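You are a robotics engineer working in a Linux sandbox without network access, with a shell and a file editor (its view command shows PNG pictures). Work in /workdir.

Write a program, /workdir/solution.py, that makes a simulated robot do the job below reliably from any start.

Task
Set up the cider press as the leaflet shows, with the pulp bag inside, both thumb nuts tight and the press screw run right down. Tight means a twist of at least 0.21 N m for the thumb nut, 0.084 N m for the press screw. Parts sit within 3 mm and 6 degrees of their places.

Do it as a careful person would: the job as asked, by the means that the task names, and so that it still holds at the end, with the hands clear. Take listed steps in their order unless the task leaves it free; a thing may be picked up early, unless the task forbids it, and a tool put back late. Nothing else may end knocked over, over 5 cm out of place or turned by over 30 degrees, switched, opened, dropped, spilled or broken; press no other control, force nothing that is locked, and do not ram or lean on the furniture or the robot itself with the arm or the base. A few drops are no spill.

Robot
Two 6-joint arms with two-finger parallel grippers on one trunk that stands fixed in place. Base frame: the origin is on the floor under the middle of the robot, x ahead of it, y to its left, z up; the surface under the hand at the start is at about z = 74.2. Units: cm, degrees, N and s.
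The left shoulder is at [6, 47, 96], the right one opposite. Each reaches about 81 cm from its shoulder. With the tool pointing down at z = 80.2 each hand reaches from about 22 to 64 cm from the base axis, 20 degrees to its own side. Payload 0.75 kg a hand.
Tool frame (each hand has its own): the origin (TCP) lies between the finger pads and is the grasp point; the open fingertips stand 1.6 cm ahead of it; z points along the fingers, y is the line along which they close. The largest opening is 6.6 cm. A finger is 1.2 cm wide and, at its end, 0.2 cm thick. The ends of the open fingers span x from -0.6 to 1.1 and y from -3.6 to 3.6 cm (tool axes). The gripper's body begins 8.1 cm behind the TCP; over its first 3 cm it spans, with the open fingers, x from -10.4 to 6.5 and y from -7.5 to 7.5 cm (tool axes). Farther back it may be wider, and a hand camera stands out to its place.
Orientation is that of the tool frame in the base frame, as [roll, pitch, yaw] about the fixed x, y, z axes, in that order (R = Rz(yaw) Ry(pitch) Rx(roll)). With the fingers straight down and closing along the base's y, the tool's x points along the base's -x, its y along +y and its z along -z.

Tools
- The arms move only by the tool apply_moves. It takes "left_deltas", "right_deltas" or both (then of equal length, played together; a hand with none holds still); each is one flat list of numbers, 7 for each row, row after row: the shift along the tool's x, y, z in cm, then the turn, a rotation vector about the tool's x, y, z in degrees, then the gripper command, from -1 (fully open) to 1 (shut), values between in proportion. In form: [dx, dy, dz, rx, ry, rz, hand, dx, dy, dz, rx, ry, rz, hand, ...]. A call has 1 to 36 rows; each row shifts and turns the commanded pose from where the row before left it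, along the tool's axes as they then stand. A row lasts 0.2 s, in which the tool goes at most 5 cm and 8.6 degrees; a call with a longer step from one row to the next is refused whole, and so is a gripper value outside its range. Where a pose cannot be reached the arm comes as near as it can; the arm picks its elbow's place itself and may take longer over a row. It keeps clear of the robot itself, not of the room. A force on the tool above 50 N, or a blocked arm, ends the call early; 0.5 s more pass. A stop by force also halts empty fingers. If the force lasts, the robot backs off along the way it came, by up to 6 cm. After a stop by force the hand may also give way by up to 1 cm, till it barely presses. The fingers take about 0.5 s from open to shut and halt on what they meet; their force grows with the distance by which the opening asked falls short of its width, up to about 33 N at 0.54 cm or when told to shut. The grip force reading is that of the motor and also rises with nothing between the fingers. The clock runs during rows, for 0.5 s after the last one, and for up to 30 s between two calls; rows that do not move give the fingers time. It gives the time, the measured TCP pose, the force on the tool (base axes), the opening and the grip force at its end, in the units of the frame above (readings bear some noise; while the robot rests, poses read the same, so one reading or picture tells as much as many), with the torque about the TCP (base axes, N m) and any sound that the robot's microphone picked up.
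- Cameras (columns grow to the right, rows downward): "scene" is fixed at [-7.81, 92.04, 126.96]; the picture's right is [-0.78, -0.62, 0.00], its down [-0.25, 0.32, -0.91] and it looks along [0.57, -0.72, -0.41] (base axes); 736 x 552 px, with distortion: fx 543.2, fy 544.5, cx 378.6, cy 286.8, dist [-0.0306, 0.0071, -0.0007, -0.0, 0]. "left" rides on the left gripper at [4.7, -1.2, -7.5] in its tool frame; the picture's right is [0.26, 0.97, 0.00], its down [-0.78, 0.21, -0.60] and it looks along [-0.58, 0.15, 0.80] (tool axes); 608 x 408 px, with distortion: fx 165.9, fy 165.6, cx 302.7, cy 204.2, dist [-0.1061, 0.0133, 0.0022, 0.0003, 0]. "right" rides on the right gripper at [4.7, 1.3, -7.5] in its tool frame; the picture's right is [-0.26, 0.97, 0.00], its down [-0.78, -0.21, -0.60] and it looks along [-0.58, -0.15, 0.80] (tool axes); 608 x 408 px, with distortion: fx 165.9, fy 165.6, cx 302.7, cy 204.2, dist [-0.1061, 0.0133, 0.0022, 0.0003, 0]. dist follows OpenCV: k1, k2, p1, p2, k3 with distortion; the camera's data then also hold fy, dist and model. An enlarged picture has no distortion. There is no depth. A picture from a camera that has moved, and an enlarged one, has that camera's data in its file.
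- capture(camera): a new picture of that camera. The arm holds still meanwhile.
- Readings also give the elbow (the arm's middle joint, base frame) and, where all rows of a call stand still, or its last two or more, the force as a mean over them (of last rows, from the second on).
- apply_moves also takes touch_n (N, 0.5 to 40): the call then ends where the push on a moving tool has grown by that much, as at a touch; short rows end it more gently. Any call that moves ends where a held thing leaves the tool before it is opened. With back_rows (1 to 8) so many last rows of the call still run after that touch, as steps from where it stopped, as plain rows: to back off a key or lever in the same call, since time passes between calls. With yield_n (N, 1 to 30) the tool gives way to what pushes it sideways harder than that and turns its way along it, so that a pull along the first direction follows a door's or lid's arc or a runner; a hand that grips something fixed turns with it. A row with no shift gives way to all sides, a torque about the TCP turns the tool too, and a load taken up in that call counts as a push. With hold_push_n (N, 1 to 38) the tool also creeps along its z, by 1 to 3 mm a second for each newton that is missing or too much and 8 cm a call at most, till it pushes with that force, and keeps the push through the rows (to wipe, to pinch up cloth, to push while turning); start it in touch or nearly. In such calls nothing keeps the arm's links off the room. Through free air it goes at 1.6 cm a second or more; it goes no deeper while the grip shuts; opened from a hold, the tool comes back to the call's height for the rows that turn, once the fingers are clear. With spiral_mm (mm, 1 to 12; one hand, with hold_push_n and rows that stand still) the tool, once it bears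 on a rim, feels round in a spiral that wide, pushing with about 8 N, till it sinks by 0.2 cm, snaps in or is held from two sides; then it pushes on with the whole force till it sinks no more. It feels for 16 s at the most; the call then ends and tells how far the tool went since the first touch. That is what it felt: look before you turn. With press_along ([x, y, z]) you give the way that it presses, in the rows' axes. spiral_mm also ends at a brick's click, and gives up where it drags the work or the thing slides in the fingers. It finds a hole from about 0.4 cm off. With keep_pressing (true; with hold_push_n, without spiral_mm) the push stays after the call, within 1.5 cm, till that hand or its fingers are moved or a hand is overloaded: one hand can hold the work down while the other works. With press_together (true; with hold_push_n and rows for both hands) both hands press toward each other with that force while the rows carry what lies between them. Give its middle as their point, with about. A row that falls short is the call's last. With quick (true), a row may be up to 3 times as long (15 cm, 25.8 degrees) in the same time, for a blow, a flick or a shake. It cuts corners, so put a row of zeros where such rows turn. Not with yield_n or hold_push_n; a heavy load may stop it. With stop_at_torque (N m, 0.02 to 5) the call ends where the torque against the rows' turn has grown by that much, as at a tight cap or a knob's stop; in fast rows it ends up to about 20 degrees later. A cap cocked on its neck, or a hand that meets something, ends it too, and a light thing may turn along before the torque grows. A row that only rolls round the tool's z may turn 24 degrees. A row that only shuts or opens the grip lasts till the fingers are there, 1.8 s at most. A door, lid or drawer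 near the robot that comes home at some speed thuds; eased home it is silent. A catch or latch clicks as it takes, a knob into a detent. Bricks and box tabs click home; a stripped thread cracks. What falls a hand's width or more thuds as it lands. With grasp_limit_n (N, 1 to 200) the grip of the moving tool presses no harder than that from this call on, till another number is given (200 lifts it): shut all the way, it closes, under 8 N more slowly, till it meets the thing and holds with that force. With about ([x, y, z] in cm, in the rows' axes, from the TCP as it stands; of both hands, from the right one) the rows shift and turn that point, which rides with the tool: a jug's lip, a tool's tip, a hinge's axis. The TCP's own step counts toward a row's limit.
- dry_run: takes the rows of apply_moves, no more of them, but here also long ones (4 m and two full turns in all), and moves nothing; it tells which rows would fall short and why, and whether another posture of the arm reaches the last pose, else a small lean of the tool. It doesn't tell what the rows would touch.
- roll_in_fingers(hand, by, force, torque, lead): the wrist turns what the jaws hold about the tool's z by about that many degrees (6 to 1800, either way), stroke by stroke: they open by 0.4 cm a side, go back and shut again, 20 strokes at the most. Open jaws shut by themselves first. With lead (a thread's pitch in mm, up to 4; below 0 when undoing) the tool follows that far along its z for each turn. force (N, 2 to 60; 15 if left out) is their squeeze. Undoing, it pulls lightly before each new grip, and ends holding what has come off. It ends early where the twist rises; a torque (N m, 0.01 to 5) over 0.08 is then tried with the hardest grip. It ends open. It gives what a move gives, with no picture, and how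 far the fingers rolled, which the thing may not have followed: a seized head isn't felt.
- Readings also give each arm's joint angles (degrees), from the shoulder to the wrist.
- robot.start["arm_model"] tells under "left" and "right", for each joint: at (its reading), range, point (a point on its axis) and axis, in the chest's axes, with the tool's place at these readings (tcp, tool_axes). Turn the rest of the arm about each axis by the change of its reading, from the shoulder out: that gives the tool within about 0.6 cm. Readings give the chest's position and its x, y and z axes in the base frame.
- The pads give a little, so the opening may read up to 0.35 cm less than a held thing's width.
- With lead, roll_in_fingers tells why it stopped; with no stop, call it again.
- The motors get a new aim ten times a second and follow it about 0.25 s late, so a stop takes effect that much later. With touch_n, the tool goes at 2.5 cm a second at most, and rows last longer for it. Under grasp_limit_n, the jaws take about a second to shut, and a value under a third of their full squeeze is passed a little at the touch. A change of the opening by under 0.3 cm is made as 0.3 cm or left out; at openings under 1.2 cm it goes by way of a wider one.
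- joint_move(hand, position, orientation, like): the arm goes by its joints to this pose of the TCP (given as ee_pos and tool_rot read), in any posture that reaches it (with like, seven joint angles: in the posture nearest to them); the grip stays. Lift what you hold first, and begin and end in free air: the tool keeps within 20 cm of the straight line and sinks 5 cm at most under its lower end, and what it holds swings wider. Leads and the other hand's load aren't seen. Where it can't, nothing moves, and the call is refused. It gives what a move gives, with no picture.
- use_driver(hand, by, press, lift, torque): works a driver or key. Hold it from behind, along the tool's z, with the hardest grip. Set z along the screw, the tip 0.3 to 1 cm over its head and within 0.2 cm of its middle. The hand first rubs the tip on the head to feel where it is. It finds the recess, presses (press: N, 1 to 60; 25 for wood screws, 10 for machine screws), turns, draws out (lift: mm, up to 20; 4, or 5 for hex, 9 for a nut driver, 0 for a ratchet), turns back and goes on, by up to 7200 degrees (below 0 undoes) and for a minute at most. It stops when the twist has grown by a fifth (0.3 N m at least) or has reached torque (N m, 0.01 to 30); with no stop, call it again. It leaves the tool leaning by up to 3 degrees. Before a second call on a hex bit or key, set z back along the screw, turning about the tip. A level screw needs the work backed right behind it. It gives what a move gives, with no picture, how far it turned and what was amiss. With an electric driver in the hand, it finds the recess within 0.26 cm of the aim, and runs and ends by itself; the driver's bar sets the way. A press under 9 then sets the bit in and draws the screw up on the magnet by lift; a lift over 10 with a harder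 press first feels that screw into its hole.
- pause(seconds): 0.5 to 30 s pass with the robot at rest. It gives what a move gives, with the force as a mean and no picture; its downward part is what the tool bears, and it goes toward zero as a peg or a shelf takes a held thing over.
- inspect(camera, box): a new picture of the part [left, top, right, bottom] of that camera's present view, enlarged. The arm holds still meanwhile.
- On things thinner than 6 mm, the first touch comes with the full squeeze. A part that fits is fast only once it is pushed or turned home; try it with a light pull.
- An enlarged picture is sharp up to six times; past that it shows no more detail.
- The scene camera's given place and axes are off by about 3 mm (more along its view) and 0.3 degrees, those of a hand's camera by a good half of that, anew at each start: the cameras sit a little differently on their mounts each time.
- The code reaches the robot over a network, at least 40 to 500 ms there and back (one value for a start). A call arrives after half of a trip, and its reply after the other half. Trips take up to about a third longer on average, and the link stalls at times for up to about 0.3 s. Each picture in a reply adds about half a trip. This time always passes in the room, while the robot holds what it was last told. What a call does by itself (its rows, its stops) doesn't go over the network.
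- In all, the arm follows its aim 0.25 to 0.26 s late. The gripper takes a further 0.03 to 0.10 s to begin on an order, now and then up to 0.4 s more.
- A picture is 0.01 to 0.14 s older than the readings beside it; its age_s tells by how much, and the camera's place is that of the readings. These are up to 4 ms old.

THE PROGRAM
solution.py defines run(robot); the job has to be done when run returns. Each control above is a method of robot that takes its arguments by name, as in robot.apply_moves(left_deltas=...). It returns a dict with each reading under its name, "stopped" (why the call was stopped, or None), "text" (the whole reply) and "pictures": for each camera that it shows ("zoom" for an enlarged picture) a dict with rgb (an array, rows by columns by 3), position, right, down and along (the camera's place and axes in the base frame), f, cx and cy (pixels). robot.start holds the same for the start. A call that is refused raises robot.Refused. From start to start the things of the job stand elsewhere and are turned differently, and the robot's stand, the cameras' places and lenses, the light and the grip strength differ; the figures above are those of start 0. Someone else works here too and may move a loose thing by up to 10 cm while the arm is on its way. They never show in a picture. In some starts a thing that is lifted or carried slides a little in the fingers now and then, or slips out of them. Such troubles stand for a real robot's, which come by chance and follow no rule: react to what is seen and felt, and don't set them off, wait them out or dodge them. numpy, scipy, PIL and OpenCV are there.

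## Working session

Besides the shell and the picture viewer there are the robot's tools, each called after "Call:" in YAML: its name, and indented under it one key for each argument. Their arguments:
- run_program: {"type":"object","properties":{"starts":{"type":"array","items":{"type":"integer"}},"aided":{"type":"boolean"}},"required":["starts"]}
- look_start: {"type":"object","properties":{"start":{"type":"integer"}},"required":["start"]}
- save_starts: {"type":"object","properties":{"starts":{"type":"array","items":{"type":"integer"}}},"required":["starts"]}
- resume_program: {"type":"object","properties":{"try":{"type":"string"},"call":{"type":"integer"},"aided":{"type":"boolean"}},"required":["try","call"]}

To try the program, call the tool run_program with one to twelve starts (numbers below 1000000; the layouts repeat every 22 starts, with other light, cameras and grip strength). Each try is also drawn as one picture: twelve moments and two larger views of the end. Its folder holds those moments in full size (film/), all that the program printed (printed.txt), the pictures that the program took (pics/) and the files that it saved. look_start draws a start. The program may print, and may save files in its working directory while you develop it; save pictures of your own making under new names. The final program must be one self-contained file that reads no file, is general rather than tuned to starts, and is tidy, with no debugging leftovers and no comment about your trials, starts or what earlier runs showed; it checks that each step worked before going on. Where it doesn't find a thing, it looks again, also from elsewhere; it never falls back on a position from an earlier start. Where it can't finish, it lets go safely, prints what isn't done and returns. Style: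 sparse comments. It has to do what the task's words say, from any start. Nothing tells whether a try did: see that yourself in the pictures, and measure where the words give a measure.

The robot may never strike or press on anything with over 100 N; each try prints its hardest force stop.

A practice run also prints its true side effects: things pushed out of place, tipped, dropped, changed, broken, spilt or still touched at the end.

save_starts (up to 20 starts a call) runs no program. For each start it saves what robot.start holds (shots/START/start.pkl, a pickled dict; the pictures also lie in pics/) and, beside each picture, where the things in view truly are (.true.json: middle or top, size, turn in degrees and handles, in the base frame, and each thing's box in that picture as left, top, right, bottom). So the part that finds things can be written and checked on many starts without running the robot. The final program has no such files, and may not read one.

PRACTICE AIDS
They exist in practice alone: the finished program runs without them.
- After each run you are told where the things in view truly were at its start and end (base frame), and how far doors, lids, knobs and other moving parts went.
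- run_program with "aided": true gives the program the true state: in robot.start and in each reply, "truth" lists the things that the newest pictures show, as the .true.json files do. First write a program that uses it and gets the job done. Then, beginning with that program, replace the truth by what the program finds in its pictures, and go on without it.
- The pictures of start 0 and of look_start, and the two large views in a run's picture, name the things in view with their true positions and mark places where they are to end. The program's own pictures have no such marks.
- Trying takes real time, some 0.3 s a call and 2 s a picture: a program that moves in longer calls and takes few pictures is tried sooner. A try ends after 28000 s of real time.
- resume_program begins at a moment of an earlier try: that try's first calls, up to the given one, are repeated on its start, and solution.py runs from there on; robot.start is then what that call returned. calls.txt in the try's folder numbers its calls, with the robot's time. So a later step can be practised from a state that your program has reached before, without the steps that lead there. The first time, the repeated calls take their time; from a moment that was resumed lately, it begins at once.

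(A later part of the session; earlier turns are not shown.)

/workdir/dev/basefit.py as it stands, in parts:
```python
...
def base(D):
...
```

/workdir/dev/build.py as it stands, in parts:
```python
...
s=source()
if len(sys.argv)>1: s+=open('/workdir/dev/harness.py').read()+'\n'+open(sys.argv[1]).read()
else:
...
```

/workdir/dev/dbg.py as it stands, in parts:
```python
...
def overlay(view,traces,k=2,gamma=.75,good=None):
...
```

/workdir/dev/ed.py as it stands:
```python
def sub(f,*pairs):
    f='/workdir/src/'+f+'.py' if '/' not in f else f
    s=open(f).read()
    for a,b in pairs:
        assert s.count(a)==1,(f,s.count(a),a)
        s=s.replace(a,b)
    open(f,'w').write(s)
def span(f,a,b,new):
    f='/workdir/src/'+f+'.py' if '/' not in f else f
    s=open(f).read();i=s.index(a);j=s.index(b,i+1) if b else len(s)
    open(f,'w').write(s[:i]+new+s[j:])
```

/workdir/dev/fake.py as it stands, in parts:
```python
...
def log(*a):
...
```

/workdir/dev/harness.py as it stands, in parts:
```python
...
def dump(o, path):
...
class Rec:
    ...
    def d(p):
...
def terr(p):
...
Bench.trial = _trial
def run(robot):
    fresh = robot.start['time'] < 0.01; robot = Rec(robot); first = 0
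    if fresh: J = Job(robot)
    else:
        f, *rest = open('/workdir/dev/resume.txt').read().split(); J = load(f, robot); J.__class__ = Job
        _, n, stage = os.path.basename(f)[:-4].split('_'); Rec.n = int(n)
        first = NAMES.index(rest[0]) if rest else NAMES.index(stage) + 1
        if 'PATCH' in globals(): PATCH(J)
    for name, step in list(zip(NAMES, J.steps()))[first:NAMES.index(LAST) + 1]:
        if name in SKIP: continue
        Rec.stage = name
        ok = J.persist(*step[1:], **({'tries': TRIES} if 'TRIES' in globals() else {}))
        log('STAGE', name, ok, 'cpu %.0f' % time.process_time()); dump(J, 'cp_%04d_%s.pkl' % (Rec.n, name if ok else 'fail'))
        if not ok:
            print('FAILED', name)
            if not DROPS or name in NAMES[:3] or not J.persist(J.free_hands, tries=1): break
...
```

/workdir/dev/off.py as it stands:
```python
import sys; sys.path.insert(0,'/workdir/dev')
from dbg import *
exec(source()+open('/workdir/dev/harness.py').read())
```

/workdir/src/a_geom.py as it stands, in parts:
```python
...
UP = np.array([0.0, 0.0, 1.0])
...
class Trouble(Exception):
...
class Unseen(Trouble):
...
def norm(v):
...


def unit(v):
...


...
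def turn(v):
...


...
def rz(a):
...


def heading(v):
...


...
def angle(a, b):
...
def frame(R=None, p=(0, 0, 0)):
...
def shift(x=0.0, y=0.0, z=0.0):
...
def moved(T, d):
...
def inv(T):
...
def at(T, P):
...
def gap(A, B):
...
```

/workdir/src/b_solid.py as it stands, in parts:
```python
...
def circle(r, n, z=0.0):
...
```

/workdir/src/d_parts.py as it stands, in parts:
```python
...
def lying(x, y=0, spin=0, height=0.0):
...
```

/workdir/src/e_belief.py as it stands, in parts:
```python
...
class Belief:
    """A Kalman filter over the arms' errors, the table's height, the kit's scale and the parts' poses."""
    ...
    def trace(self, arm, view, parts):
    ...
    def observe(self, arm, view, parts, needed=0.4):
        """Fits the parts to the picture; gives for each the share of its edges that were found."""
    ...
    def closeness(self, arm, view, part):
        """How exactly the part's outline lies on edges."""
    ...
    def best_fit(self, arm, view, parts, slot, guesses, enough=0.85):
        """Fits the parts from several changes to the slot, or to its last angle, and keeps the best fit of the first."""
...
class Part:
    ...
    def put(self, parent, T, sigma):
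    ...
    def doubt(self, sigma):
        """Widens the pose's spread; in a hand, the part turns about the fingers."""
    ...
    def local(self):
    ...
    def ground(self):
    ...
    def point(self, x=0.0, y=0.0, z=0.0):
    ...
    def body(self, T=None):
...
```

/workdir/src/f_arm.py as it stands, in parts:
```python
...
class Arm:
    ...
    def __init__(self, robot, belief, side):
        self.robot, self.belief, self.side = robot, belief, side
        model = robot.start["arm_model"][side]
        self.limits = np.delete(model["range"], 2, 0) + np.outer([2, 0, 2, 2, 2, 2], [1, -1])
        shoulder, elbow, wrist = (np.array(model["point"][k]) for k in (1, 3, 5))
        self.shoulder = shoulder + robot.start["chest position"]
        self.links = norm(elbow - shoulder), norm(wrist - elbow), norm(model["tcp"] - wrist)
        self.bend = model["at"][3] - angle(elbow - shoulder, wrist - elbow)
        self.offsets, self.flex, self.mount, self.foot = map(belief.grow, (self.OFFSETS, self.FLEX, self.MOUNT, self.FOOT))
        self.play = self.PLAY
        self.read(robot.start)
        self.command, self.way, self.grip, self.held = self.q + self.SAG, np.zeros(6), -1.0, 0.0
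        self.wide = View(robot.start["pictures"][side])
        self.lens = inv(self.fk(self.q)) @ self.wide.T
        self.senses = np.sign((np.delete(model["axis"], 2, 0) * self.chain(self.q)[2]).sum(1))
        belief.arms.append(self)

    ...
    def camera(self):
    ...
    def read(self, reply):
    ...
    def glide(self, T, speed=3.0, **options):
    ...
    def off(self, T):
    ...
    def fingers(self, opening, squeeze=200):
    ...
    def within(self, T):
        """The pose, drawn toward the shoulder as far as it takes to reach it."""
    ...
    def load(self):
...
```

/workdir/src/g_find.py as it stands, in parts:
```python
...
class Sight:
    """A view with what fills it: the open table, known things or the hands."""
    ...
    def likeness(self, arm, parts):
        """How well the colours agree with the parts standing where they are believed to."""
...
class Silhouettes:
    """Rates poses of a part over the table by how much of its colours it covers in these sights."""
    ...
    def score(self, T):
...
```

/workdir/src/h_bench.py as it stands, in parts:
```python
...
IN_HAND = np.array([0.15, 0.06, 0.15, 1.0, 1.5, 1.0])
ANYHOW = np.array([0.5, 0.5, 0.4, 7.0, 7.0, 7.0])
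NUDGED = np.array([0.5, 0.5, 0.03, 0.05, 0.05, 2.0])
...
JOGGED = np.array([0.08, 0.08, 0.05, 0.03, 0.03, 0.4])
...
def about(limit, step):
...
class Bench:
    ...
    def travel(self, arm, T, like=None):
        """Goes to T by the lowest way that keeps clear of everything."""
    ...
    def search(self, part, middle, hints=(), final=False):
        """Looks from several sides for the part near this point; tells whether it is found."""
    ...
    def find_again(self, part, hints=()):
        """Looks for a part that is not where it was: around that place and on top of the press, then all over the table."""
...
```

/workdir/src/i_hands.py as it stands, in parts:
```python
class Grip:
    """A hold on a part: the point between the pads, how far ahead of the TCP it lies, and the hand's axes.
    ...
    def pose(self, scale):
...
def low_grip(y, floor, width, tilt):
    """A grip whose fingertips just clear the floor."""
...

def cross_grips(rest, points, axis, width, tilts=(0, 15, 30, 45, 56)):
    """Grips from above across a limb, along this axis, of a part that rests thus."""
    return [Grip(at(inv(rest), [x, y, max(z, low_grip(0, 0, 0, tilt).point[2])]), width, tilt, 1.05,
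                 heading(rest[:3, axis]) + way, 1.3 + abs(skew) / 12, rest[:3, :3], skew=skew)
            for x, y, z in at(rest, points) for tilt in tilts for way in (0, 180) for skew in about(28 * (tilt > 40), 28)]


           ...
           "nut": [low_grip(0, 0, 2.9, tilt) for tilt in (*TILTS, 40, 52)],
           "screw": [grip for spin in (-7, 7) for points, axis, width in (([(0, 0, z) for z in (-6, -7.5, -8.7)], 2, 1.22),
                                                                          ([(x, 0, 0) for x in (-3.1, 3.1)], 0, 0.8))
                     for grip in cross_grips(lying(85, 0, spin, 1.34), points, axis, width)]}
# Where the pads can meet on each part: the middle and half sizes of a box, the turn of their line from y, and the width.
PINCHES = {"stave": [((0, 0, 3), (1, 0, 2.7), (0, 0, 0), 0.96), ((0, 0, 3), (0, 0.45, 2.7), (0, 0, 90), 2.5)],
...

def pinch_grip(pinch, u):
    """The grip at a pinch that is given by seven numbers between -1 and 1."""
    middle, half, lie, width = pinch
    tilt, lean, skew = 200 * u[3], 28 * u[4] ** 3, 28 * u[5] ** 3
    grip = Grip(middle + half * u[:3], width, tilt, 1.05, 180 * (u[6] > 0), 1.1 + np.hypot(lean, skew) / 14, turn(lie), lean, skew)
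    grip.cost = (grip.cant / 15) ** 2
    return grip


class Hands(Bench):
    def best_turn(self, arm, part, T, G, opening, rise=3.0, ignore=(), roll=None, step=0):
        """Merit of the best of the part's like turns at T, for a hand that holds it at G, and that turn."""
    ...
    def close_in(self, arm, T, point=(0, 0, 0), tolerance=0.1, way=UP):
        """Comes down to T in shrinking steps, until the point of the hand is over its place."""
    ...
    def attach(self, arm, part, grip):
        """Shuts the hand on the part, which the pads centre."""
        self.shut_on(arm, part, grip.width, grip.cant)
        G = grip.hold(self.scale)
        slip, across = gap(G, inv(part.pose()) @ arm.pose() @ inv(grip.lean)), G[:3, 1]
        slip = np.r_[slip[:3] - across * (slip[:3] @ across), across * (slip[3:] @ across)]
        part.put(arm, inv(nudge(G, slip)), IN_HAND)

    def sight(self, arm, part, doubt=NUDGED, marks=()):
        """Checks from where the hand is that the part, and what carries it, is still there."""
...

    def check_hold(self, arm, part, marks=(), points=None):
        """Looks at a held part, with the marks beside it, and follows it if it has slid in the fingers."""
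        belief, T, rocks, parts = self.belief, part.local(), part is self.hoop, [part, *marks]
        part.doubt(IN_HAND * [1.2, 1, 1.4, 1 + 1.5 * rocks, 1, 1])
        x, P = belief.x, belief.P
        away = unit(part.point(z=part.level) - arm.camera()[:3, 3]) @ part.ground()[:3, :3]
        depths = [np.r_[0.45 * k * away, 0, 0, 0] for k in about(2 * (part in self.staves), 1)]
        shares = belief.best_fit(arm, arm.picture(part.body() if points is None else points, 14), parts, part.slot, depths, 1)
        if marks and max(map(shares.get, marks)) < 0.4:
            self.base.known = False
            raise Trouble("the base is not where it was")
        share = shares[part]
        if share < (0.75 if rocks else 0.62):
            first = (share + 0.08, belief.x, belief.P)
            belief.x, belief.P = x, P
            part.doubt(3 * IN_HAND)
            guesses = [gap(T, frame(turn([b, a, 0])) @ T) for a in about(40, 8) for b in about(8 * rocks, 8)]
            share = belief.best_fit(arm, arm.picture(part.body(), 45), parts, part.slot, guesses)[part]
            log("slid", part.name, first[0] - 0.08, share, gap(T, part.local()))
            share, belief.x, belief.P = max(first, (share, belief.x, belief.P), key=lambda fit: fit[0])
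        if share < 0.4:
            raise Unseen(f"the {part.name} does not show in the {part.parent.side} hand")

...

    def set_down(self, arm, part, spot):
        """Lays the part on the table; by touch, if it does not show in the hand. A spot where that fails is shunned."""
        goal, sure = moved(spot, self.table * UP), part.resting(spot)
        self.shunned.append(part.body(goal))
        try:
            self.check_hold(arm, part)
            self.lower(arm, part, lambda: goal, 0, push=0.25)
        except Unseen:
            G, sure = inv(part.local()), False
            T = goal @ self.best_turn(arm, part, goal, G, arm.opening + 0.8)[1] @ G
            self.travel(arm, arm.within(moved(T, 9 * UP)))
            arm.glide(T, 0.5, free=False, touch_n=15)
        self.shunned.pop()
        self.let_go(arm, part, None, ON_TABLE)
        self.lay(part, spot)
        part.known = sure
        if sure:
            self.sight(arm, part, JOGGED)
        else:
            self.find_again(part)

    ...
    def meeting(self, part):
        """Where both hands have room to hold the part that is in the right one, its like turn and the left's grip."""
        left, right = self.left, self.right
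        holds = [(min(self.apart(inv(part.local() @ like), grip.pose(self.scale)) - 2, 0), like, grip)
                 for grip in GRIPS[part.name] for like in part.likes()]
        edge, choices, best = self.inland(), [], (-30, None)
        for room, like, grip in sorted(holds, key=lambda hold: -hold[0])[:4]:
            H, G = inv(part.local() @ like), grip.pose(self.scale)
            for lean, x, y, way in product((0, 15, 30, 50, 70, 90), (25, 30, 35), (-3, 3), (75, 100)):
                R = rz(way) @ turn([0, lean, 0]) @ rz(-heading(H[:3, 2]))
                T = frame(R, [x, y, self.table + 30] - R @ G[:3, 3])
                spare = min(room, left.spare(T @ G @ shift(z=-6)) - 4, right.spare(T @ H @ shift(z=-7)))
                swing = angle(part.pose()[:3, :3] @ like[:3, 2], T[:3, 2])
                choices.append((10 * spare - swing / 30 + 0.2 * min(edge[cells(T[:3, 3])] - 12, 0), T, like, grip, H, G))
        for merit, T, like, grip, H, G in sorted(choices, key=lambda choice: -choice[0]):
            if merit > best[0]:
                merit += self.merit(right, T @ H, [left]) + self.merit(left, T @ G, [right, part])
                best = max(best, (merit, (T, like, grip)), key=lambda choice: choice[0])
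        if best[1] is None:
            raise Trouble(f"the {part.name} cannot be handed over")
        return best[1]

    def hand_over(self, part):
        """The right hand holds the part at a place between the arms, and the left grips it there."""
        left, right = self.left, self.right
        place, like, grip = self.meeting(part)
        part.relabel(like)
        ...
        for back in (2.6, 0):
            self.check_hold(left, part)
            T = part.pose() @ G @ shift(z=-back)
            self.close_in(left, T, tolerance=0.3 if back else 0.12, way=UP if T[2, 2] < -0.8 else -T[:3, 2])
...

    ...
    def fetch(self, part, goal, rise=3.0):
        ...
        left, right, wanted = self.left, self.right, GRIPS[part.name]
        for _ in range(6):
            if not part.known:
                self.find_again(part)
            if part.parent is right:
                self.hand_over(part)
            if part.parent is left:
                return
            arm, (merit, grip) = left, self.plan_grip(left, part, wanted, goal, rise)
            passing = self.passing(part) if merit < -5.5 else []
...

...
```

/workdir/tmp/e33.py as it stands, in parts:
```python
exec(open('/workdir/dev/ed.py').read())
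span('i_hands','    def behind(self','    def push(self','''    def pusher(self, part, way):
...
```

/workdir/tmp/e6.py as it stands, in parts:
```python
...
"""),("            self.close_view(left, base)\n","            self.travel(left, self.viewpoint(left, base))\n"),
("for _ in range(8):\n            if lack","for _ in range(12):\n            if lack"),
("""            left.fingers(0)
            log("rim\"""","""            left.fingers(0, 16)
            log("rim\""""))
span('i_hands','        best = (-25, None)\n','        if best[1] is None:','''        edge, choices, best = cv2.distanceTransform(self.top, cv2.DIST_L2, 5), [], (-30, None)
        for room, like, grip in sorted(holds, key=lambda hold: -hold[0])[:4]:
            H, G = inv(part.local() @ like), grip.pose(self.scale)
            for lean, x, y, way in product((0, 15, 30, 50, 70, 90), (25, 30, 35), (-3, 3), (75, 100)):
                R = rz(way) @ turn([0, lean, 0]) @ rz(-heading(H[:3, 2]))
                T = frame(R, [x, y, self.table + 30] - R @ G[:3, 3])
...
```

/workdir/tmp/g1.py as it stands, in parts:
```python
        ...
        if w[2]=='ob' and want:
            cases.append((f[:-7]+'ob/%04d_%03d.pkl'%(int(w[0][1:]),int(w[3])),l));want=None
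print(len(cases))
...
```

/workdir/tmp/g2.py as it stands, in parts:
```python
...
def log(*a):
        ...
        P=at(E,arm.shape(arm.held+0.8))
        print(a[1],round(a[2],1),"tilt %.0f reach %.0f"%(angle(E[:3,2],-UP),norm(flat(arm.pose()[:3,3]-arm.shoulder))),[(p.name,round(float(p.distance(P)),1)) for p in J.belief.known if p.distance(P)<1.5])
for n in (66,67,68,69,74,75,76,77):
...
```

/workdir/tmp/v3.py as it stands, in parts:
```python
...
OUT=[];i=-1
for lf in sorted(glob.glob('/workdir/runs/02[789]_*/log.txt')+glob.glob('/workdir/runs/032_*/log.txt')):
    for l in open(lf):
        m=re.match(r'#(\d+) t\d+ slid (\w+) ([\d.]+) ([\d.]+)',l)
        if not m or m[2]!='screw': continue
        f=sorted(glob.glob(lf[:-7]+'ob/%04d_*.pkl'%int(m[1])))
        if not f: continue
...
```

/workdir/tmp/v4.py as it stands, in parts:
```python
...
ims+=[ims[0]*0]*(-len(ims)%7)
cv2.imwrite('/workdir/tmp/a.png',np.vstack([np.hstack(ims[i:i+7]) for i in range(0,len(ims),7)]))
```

```bash
cd /workdir && cp -r src bak/src_032b 2>/dev/null; python3 - <<'EOF'
exec(open('dev/ed.py').read())
span('i_hands','    def check_hold(','    def set_down(','''    def follow_slide(self, arm, part, marks):
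        """Fits a held part from each pose that it may have swung to between the pads; gives the best fit's share of edges."""
        belief, holder, T, pivot = self.belief, part.parent, part.local(), shift(z=part.parent.ahead)
        limb = T[:3, 0 if abs((inv(T) @ pivot)[0, 3]) > 1.5 else 2] if part is self.screw else np.eye(3)[0]
        poses = [pivot @ frame(turn([0, a, 0]) @ turn(b * limb)) @ inv(pivot) @ T for a, b in product(*SLIDES[part.name][1:])]
        view, part.known = arm.picture(np.concatenate([part.body(holder.pose() @ E) for E in poses]), 30), False
        sight, part.known = Sight(arm, view), True
        haze, x, P, best = Silhouettes(part, [sight]), belief.x, belief.P, (-np.inf,)
        for E in [None] + poses:
            belief.x, belief.P = x.copy(), P.copy()
            if E is not None:
                part.put(holder, E, SLID)
            share = belief.observe(arm, view, [part, *marks])[part]
            size = len(belief.trace(arm, view, [part]).get(part, ()))
            rating = (share + 3 * belief.closeness(arm, view, part) + sight.likeness(arm, [part])) * size / (size + 30)
            rating += haze.score(moved(part.pose(), -self.table * UP)) + 0.2 * (E is None)
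            best = max(best, (rating, share, belief.x, belief.P, part.start), key=lambda fit: fit[0])
        _, share, belief.x, belief.P, part.start = best
        return share

    def check_hold(self, arm, part, marks=(), points=None):
        """Looks at a held part, with the marks beside it; gives the degrees by which it has slid in the fingers."""
        T = part.local()
        part.doubt(IN_HAND * [1.2, 1, 1.4, 1 + 1.5 * (part is self.hoop), 1, 1])
        away = unit(part.point(z=part.level) - arm.camera()[:3, 3]) @ part.ground()[:3, :3]
        depths = [np.r_[0.45 * k * away, 0, 0, 0] for k in about(2 * (part in self.staves), 1)]
        view = arm.picture(part.body() if points is None else points, 14)
        shares = self.belief.best_fit(arm, view, [part, *marks], part.slot, depths, 1)
        if marks and max(map(shares.get, marks)) < 0.4:
            self.base.known = False
            raise Trouble("the base is not where it was")
        share = shares[part] if shares[part] >= SLIDES[part.name][0] else self.follow_slide(arm, part, marks)
        slid = norm(gap(T, part.local())[3:])
        if shares[part] < SLIDES[part.name][0]: log("slid", part.name, shares[part], share, gap(T, part.local()))
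        if share < (0.4 if slid < 20 else 0.55):
            part.put(part.parent, T, SLID)
            raise Unseen(f"the {part.name} does not show in the {part.parent.side} hand")
        return slid

    def lower(self, arm, part, goal, depth, marks=(), push=0.4, foot=(0, 0, 0), roll=None, rim=0.0):
        """Lowers the held part to goal(), a seat this deep; gives how far it stayed above it.

        A shallow seat that seems to be missed is compared with its rim, which is felt that far aside.
        The beam is held aside for a look at the posts, which it hides; it rocks if it meets one of them."""
        def hand(height, aside=0):
            return moved(goal() @ twist @ inv(part.local()), height * UP + aside)

        def sink(height, aside=0, **options):
            arm.glide(hand(height, aside), 0.5, free=False, **options)
            return (at(part.pose(), foot) - at(goal() @ twist, foot))[2]

        def look(doubt):
            self.base.doubt(doubt * JOGGED)
            return self.check_hold(arm, part, marks, np.r_[part.body(), part.body(goal())])

        def hover():
            self.travel(arm, arm.within(hand(depth + 2.0, 4.5 * spans * hand(0)[:3, 1])))

        spans = part is self.beam and depth > 0
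        for _ in range(3):
            hold = inv(part.local())
            merit, twist = self.best_turn(arm, part, goal(), hold, arm.held + 0.8, depth + 1.5, self.belief.arms, roll, 5 * bool(roll))
            log("goal", part.name, merit)
            if merit < -14:
                raise Trouble(f"the {part.name} sits badly in the {arm.side} hand")
            hover()
            if look(1) < 8:
                break
        mouth, stuck = depth - 0.45 if depth else np.inf, False
        for attempt, aside in enumerate([0, 0, *circle(0.16, 4), *circle(0.3, 4) @ rz(45)]):
            self.close_in(arm, hand(depth + 1.1, aside), at(part.local(), foot), 0.3)
            look(0)
            self.close_in(arm, hand(depth + 0.4, aside), at(part.local(), foot), 0.08)
            short = sink(max(depth - 0.9, -push), aside)
            log("lower", part.name, attempt, short, depth, gap(arm.pose(), hand(short)), arm.force)
            if short < mouth and not (spans and look(0) > 3):
                if short > 1.2:
                    short = sink(0.6, touch_n=12)
                if short < (1.2 if spans else 1.8) and depth > 0.9 - push:
                    short = sink(-push)
                log("seated", part.name, short, gap(arm.pose(), hand(short)), arm.force)
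                if short < 0.6 or stuck or spans:
                    return short
                stuck = True
            arm.glide(moved(arm.pose(), 3 * UP) if spans else hand(depth + 1.1), 1.0)
            if spans:
                hover()
            elif rim and not attempt:
                aside = rim * arm.pose()[:3, 1]
                self.close_in(arm, hand(depth + 0.4, aside), at(part.local(), foot), 0.15)
                mouth = sink(depth - 0.9, aside) - 0.2
                log("rim", mouth + 0.2, arm.force)
                arm.glide(hand(depth + 1.1, aside), 1.0)
            elif rim and attempt < 4:
                mouth += 0.03
            look(1)
        raise Trouble(f"the {part.name} does not go in")

''')
sub('i_hands',
('''def cross_grips(rest, points, axis, width, tilts=(0, 15, 30, 45, 56)):
    """Grips from above across a limb, along this axis, of a part that rests thus."""
    return [Grip(at(inv(rest), [x, y, max(z, low_grip(0, 0, 0, tilt).point[2])]), width, tilt, 1.05,
                 heading(rest[:3, axis]) + way, 1.3 + abs(skew) / 12, rest[:3, :3], skew=skew)
''','''def cross_grips(rest, points, axis, width, tilts=(0, 15, 30, 45, 56), favour=0.0):
    """Grips from above across a limb, along this axis, of a part that rests thus."""
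    return [Grip(at(inv(rest), [x, y, max(z, low_grip(0, 0, 0, tilt).point[2])]), width, tilt, 1.05,
                 heading(rest[:3, axis]) + way, 1.3 + abs(skew) / 12, rest[:3, :3], skew=skew, favour=favour)
'''),
('''           "screw": [grip for spin in (-7, 7) for points, axis, width in (([(0, 0, z) for z in (-6, -7.5, -8.7)], 2, 1.22),
                                                                          ([(x, 0, 0) for x in (-3.1, 3.1)], 0, 0.8))
                     for grip in cross_grips(lying(85, 0, spin, 1.34), points, axis, width)]}
''','''           "screw": [grip for spin in (-7, 7) for x, z in ((-3.1, 0), (3.1, 0), (0, -4.8), (0, -6), (0, -7.5), (0, -8.7))
                     for grip in cross_grips(lying(85, 0, spin, 1.34), [(x, 0, z)], *((0, 0.8) if x else (2, 1.22)),
                                             favour=-(x ** 2 + (z + 2.5) ** 2) / 8)]}
'''),
('''

def pinch_grip(''','''# For a held part: the share of its edges that shows if it has not slid, and how it may swing and spin between the pads.
SLIDES = {**dict.fromkeys(("stave", "bag", "plate", "nut"), (0.62, about(40, 8), [0])), "hoop": (0.75, about(40, 8), about(8, 8)),
          "beam": (0.88, about(40, 4), [0]), "screw": (0.62, about(144, 8), about(32, 16))}


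def pinch_grip('''),
('''        G = grip.hold(self.scale)
        slip, across =''','''        G, arm.ahead = grip.hold(self.scale), grip.ahead
        slip, across ='''),
('''        """The right hand holds the part at a place between the arms, and the left grips it there."""''',
 '''        """The right hand holds the part at a place between the arms, and the left grips it there unless it has slid."""'''),
('''            self.check_hold(left, part)
            T = part''','''            if self.check_hold(left, part) > 12:
                left.glide(left.within(left.pose() @ shift(z=-3)))
                return
            T = part'''),
('''        for _ in range(6):
            if not part.known:
                self.find_again(part)
            if part.parent is right:
                self.hand_over(part)
            if part.parent is left:
                return
''','''        for _ in range(8):
            if not part.known:
                self.find_again(part)
            if part.parent is left:
                return
            if part.parent is right:
                self.hand_over(part)
                continue
'''))
sub('f_arm',('self.command, self.way, self.grip, self.held = self.q + self.SAG, np.zeros(6), -1.0, 0.0','self.command, self.way, self.grip, self.held, self.ahead = self.q + self.SAG, np.zeros(6), -1.0, 0.0, 0.0'))
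sub('h_bench',('ANYHOW = ','SLID = np.array([0.4, 0.15, 0.4, 4.0, 5.0, 4.0])\nANYHOW = '))
sub('/workdir/dev/harness.py',('def run(robot):','''Arm.ahead = 1.05
def _slide(s, arm, part, marks, _t=Hands.follow_slide):
    views = []; pic = arm.picture
    def picture(*a):
        views.append(pic(*a)); del arm.picture
        if SAVE: dump((s, arm, part, marks, views[0]), 'fs_%04d.pkl' % Rec.n)
        return views[0]
    _depth[0] += 1; arm.picture = picture
    try: r = _t(s, arm, part, marks)
    finally: _depth[0] -= 1
    log('     follow_slide', r, terr(part))
    if SAVE: cv2.imwrite('ob/%04d_slide.jpg' % Rec.n, dbg.overlay(views[0], s.belief.trace(arm, views[0], [part, *marks]).values(), 1.5))
    return r
Hands.follow_slide = _slide
def run(robot):'''))
EOF
cat dev/fake.py | head -70; cat runs/02[789]_*/log.txt runs/03*_*/log.txt | grep -E ' slid ' | awk '{print $4}' | sort | uniq -c
# handover corrections for staves etc.
cat runs/032_*/log.txt | grep -A14 -E 'pick right' | head -0; python3 - <<'EOF'
import re,glob,numpy as np
R={}
for f in glob.glob('/workdir/runs/032_*/log.txt')+glob.glob('/workdir/runs/029_*/log.txt'):
    name=None
    for l in open(f):
        m=re.search(r' pick (\w+) (\w+)',l)
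        if m: name=m[2] if m[1]=='right' else None; g=0
        if ' grip ' in l: g+=1
        if name and g==1:
            m=re.search(r'ob \d+ l f\d+ %s ([\d.]+) \[([^\]]*)\]'%name,l)
            if m: R.setdefault(name,[]).append(np.linalg.norm(np.array(m[2].split(),float)[3:]))
for k,v in R.items(): print(k,len(v),np.percentile(v,[50,90,97,99,100]).round(1))
EOF
```

```text
"""Kinematic stand-in for the robot: catches planning faults offline."""
exec(open('/workdir/dev/off.py').read())
import types
class Fake:
    is_robot=True
    def __init__(s):s.t=0;s.n=0;s.worst=(9,'')
    def bind(s,J):
        s.J=J;s.cmd={a.side:a.fk(a.command) for a in J.belief.arms};s.q={a.side:a.q.copy() for a in J.belief.arms};s.op={a.side:a.opening for a in J.belief.arms}
    def reply(s):
        r=dict(stopped=None,text='',time=s.t);Rec.t=s.t;Rec.n=s.n
        for a in s.J.belief.arms:
            T=a.fk(s.q[a.side]);r[a.side+'_ee_pos']=T[:3,3];r[a.side+'_joint angles']=np.insert(s.q[a.side],2,0);r[a.side+'_tool_rot']=Rotation.from_matrix(T[:3,:3]).as_euler('xyz',degrees=True)
            r[a.side+'_opening']=s.op[a.side];r[a.side+'_wrist_force']=[0,0,0];r[a.side+'_moment']=[0,0,0]
        return r
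    def apply_moves(s,**k):
        s.n+=1;s.t+=.8
        for a in s.J.belief.arms:
            rows=np.reshape(k.get(a.side+'_deltas',[]),(-1,7));assert len(rows)<=36
            for r in rows:
                assert norm(r[:3])<=5 and (norm(r[3:6])<=8.6 or norm(r[3:5])==0 and abs(r[5])<=24),r
                s.t+=.2;s.cmd[a.side]=s.cmd[a.side]@frame(turn(r[3:6]),r[:3]);c=min((a.ik(s.cmd[a.side],f) for f in (0,1)),key=lambda c:norm(c-s.q[a.side]))-a.SAG
                s.q[a.side]=np.clip(s.q[a.side],c-a.PLAY,c+a.PLAY)
                assert a.room(c)>-13,('joint limit',a.side,c)
                if r[6]<1:s.op[a.side]=3.3*(1-r[6])
                elif not a.load():
                    f=sys._getframe(1)
                    while f and 'width' not in f.f_locals:f=f.f_back
                    s.op[a.side]=f.f_locals['width']*s.J.scale-.2 if f else 1.33
        return s.reply()
    def roll_in_fingers(s,**k):
        s.n+=1;s.t+=10;r=s.reply();r['text']='twist reached';return r
    def joint_move(s,hand,position,orientation,like):
        a=getattr(s.J,hand);s.n+=1;s.t+=2;s.flips=getattr(s,'flips',0)+1
        s.cmd[hand]=frame(Rotation.from_euler('xyz',orientation,degrees=True).as_matrix(),position);s.q[hand]=a.ik(s.cmd[hand],like[5]<0)-a.SAG;return s.reply()
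    def pause(s,**k):return s.reply()
def picture(arm,points=None,margin=0):arm.robot.t+=.3;arm.robot.n+=1;return arm.wide
Arm.picture=picture
Belief.observe=lambda s,arm,view,parts,needed=.4:dict.fromkeys(parts,.9)
Arm.follow=_fol
Sight.__init__=lambda *a:None;Sight.likeness=lambda *a:.6
LOG=[]
def log(*a):
    LOG.append(a)
    if a[0]=='tight way':print(Rec.stage,sys._getframe(2).f_code.co_name,why2(sys._getframe(1).f_locals))
def kit(n):
    f=[x for x in sorted(glob.glob(f'/workdir/runs/*_start{n}/cp_*_kit.pkl')) if '021_start1/' not in x]
    if not f:return None
    F=Fake();J=load(f[-1],F);J.__class__=Job;F.bind(J)
    if not hasattr(J,'back'):J.chart_table(J.top)
    for p in J.belief.parts:p.heavy=p.name=='bag'
    for a in J.belief.arms:a.senses=np.ones(6)
    if not hasattr(J,'failures'):
        J.failures,J.friction,J.surveys=dict.fromkeys(J.staves,0),.03,1
        for p in J.belief.parts:
            p.two_ended=p.name in('stave','nut');p.solids=globals()[p.name+'_solids']();p.points=cloud(p.solids)
            if p.name in('stave','screw'):p.period=180
            if p.name=='stave':p.level=STAVE_LENGTH
    J.hoop.solids=hoop_solids();J.bound={};J.misses=0;J.shunned=[];J.chart_table(J.top)
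    for a in J.belief.arms:
        if a.limits[0,1]>174:a.limits=a.limits+np.outer([2,0,2,2,2,2],[1,-1])
    return J,F
def chart(J,k=4,extra=(),title=''):
    im=cv2.resize(np.dstack([J.top*70+150]*3).astype(np.uint8),None,fx=k,fy=k,interpolation=cv2.INTER_NEAREST)
    px=lambda P:np.int32((np.asarray(P)[...,1::-1]+[70.5,.5])*k)
    col=dict(base=(0,90,0),rack=(0,50,100),stave=(0,150,220),hoop=(120,120,120),bag=(0,200,200),plate=(60,140,0),beam=(0,0,220),nut=(0,120,255),screw=(200,0,200),holder=(0,0,90))
    for p in J.belief.parts:
        if p.known:
            for s in p.solids:cv2.fillConvexPoly(im,cv2.convexHull(px(at(p.pose(),at(s.T,s.points)*J.scale))),col[p.name])
    for T in extra:
        for s in J.base.solids[2:6:3]:cv2.polylines(im,[cv2.convexHull(px(at(T,at(s.T,s.points)*J.scale)))],True,(255,0,0),1)
      7 bag
      8 hoop
     32 screw
      2 stave
stave 1833 [0.9 2.8 3.9 4.7 7.7]
screw 169 [ 2.1  9.9 13.3 15.4 16.3]
```

```bash
cd /workdir && python3 - <<'EOF'
exec(open('dev/ed.py').read())
sub('i_hands',('self.check_hold(left, part) > 12','self.check_hold(left, part) > 10'),
('for room, like, grip in sorted(holds, key=lambda hold: -hold[0])[:4]:','for room, like, grip in sorted((hold for hold in holds if hold[0] > -1.7), key=lambda hold: -hold[0])[:4]:'))
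EOF
cat > tmp/v5.py <<'EOF'
exec(open('/workdir/dev/off.py').read())
import glob,re
log=lambda *a:None
Belief.observe=_obs
F=[]
for lf in sorted(glob.glob('/workdir/runs/02[789]_*/log.txt')+glob.glob('/workdir/runs/03*_*/log.txt')):
    for l in open(lf):
        m=re.match(r'#(\d+) t\d+ slid (\w+) ([\d.]+) ([\d.]+)',l)
        if m and m[2]!='screw': F+=[(f,l.strip()) for f in sorted(glob.glob(lf[:-7]+'ob/%04d_*.pkl'%int(m[1])))[:1]]
        m=re.match(r'#(\d+) t\d+ +ob (\d+) l f\d+ beam ([\d.]+).*base',l)
        if m and '032_start95' in lf and float(m[3])<.88 and int(m[1])<800: F+=[(lf[:-7]+'ob/%04d_%03d.pkl'%(int(m[1]),int(m[2])),l.strip()[:110])]
ims=[]
for i,(f,l) in enumerate(F):
    belief,arm,view,parts,a,k=load(f);part=parts[0]
    if part.parent not in belief.arms: continue
    J=Hands.__new__(Hands);J.belief=belief;J.screw=None;T=part.local();t0=time.time()
    part.parent.ahead=0 if part.name=='stave' else 1.05
    def pic(*a): view.T=arm.camera();return view
    arm.picture=pic
    sh=_slide.__defaults__[0](J,arm,part,parts[1:])
    print(i,f.split('/')[3],l,'=> %.2f'%sh,gap(T,part.local()),'tilt %.0f'%angle(part.pose()[:3,2],UP),'%.0fs'%(time.time()-t0),flush=True)
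    im=dbg.overlay(view,belief.trace(arm,view,parts).values(),1.5);cv2.putText(im,str(i),(4,60),0,2,(0,0,255),3);ims.append(cv2.resize(im,(340,228),interpolation=cv2.INTER_AREA))
ims+=[ims[0]*0]*(-len(ims)%5)
cv2.imwrite('/workdir/tmp/a.png',np.vstack([np.hstack(ims[i:i+5]) for i in range(0,len(ims),5)]))
EOF
export OMP_NUM_THREADS=1 OPENBLAS_NUM_THREADS=1; python3 tmp/v5.py 2>&1 | tr -s ' ' | cut -c1-220
```

```text
0 028_start12 #307 t517 slid stave 0.586072329078954 0.9359605911330049 [-0.64 0.04 1.26 -0.18 4.02 0.22] => 0.76 [-1.81 0.04 1.11 -2.28 4.16 -1.83] tilt 5 2s
1 028_start39 #597 t1132 slid bag 0.4019607843137255 0.8580246913580247 [ -3.44 0.02 1.32 0.37 -18.17 1.34] => 0.88 [ -3.44 0.02 1.29 0.68 -18.25 2.16] tilt 18 5s
2 029_start34 #582 t994 slid hoop 0.6058823529411764 0.8986486486486487 [ 0.13 -0.16 -0.54 4.83 0.9 -0.76] => 0.91 [ 0.13 -0.15 -0.55 4.82 0.96 -1.82] tilt 4 10s
3 029_start35 #504 t877 slid hoop 0.6470588235294118 0.9772727272727273 [ 0.23 -0.03 0.05 -0.57 2.07 -0.17] => 0.98 [ 0.23 -0.03 0.05 -0.57 2.07 -0.17] tilt 3 10s
4 029_start58 #729 t1423 slid hoop 0.6890243902439024 0.8113207547169812 [ 0.29 -0.06 0.19 3.18 4.56 0.96] => 0.84 [0.19 0.03 0.03 0.81 2.18 3.85] tilt 2 10s
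5 029_start60 #553 t887 slid hoop 0.583941605839416 0.9069767441860465 [ 0.45 -0.14 -0.53 4.45 0.41 2.04] => 0.91 [ 0.45 -0.13 -0.55 4.38 0.45 2. ] tilt 3 10s
6 029_start60 #566 t902 slid hoop 0.7441860465116279 0.9090909090909091 [-0.04 0. 0.05 0.24 -1.47 -0.16] => 0.90 [-0.02 -0.04 -0.13 1.78 -1.09 1.65] tilt 2 9s
7 032_start105 #300 t528 slid stave 0.4859437821427602 0.868020304568528 [-0.81 0.03 0.9 -0.57 1.91 -0.14] => 0.81 [-0.92 0.01 0.56 -0.86 4.36 -0.57] tilt 5 2s
8 032_start105 #564 t1000 slid hoop 0.6363636363636364 0.8680555555555556 [ 0.35 -0.18 -0.6 5.45 0.57 3.37] => 0.88 [ 0.36 -0.17 -0.61 5.5 0.71 1.65] tilt 4 10s
9 032_start88 #657 t1234 slid hoop 0.6744186046511628 0.9539473684210527 [ 0.18 -0.11 -0.42 3.84 0.05 2.61] => 0.89 [ 0.19 -0.14 -0.59 5.51 0.81 -0.57] tilt 5 10s
10 032_start93 #615 t1008 slid bag 0.39805825242718446 0.8902439024390244 [ -2.38 -0.27 0.34 1.2 -11.63 -0.26] => 0.90 [ -2.4 -0.27 0.41 1.39 -12.16 1.44] tilt 12 5s
11 032_start95 #707 t1229 slid bag 0.3686868686868687 0.5238095238095238 [ -3.66 -1.4 1.39 2.71 -20.54 -6.23] => 0.51 [ -3.59 -1.45 1.38 6.58 -20.67 3.63] tilt 21 5s
12 032_start95 #710 t1238 slid bag 0.5376344086021505 0.610062893081761 [ 0.64 -0.93 -0.18 7.58 3.27 6.99] => 0.41 [ 0.7 -1.04 0.15 4.45 1.86 -1.51] tilt 5 5s
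13 032_start95 #714 t1247 slid bag 0.4496413127413768 0.5060975609756098 [ 0.6 -0.92 0.3 5.2 1.61 1.42] => 0.51 [ 0.6 -0.92 0.3 5.2 1.61 1.42] tilt 5 6s
14 032_start95 #768 t1347 ob 465 l f178 beam 0.80 [ 0.02 0.1 0.14 0.61 -0.63 -0.06] TE[-0.08 -0.16 0.22] tilt 4/1 base => 0.97 [-0.04 -0.01 -0.05 0.4 -3.26 0.02] tilt 3 5s
15 032_start95 #771 t1350 ob 466 l f178 beam 0.71 [-0. 0.03 0.02 0.34 0.19 0.04] TE[-0.07 -0.14 0.23] tilt 5/0 base => 0.97 [-0.13 -0.02 0.1 0.94 -3.61 -0.09] tilt 4 5s
16 032_start95 #781 t1362 ob 467 l f178 beam 0.79 [-0.01 0.01 0.01 -0.11 0.4 -0.27] TE[-0.04 -0.08 0.26] tilt 5/0 base => 0.95 [-0.17 -0.01 0.13 0.4 -4.09 0.09] tilt 4 5s
17 032_start95 #784 t1365 ob 468 l f178 beam 0.68 [ 0.01 0. 0. 0.07 -0.43 0.1 ] TE[ 0.01 -0.11 0.29] tilt 5/1 base => 0.96 [-0.17 0. 0.14 -0.06 -3.92 -0.2 ] tilt 4 5s
18 032_start95 #794 t1378 ob 469 l f178 beam 0.78 [ 0.01 0.01 -0. 0.4 -0.39 0.09] TE[-0.03 -0.1 0.29] tilt 4/1 base => 0.99 [-0.15 -0.02 0.12 0.4 -3.48 -0.22] tilt 3 5s
19 032_start95 #797 t1380 ob 470 l f178 beam 0.76 [-0.01 -0. -0.01 0.06 0.64 0.04] TE[-0.01 -0.14 0.24] tilt 5/1 base => 0.96 [-0.17 -0.02 0.14 1.07 -3.9 -0.09] tilt 4 5s
20 032_start96 #674 t1127 slid hoop 0.7341772151898734 0.8976377952755905 [ 0.13 -0.21 -0.54 4.75 -0.23 -0.31] => 0.90 [ 0.13 -0.19 -0.56 4.89 0.02 -1.65] tilt 4 11s
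21 032_start97 #610 t1294 slid bag 0.58 0.7650602409638554 [-0.86 -0.21 0.35 0.99 -4.65 -0.45] => 0.78 [-0.86 -0.21 0.34 0.87 -4.67 -1.03] tilt 4 5s
22 032_start98 #732 t1227 slid bag 0.6095238095238096 0.6329787234042553 [-0.24 -0.03 0.09 1.51 -1.66 2.3 ] => 0.63 [-0.24 -0.03 0.09 1.51 -1.66 2.3 ] tilt 2 5s
```

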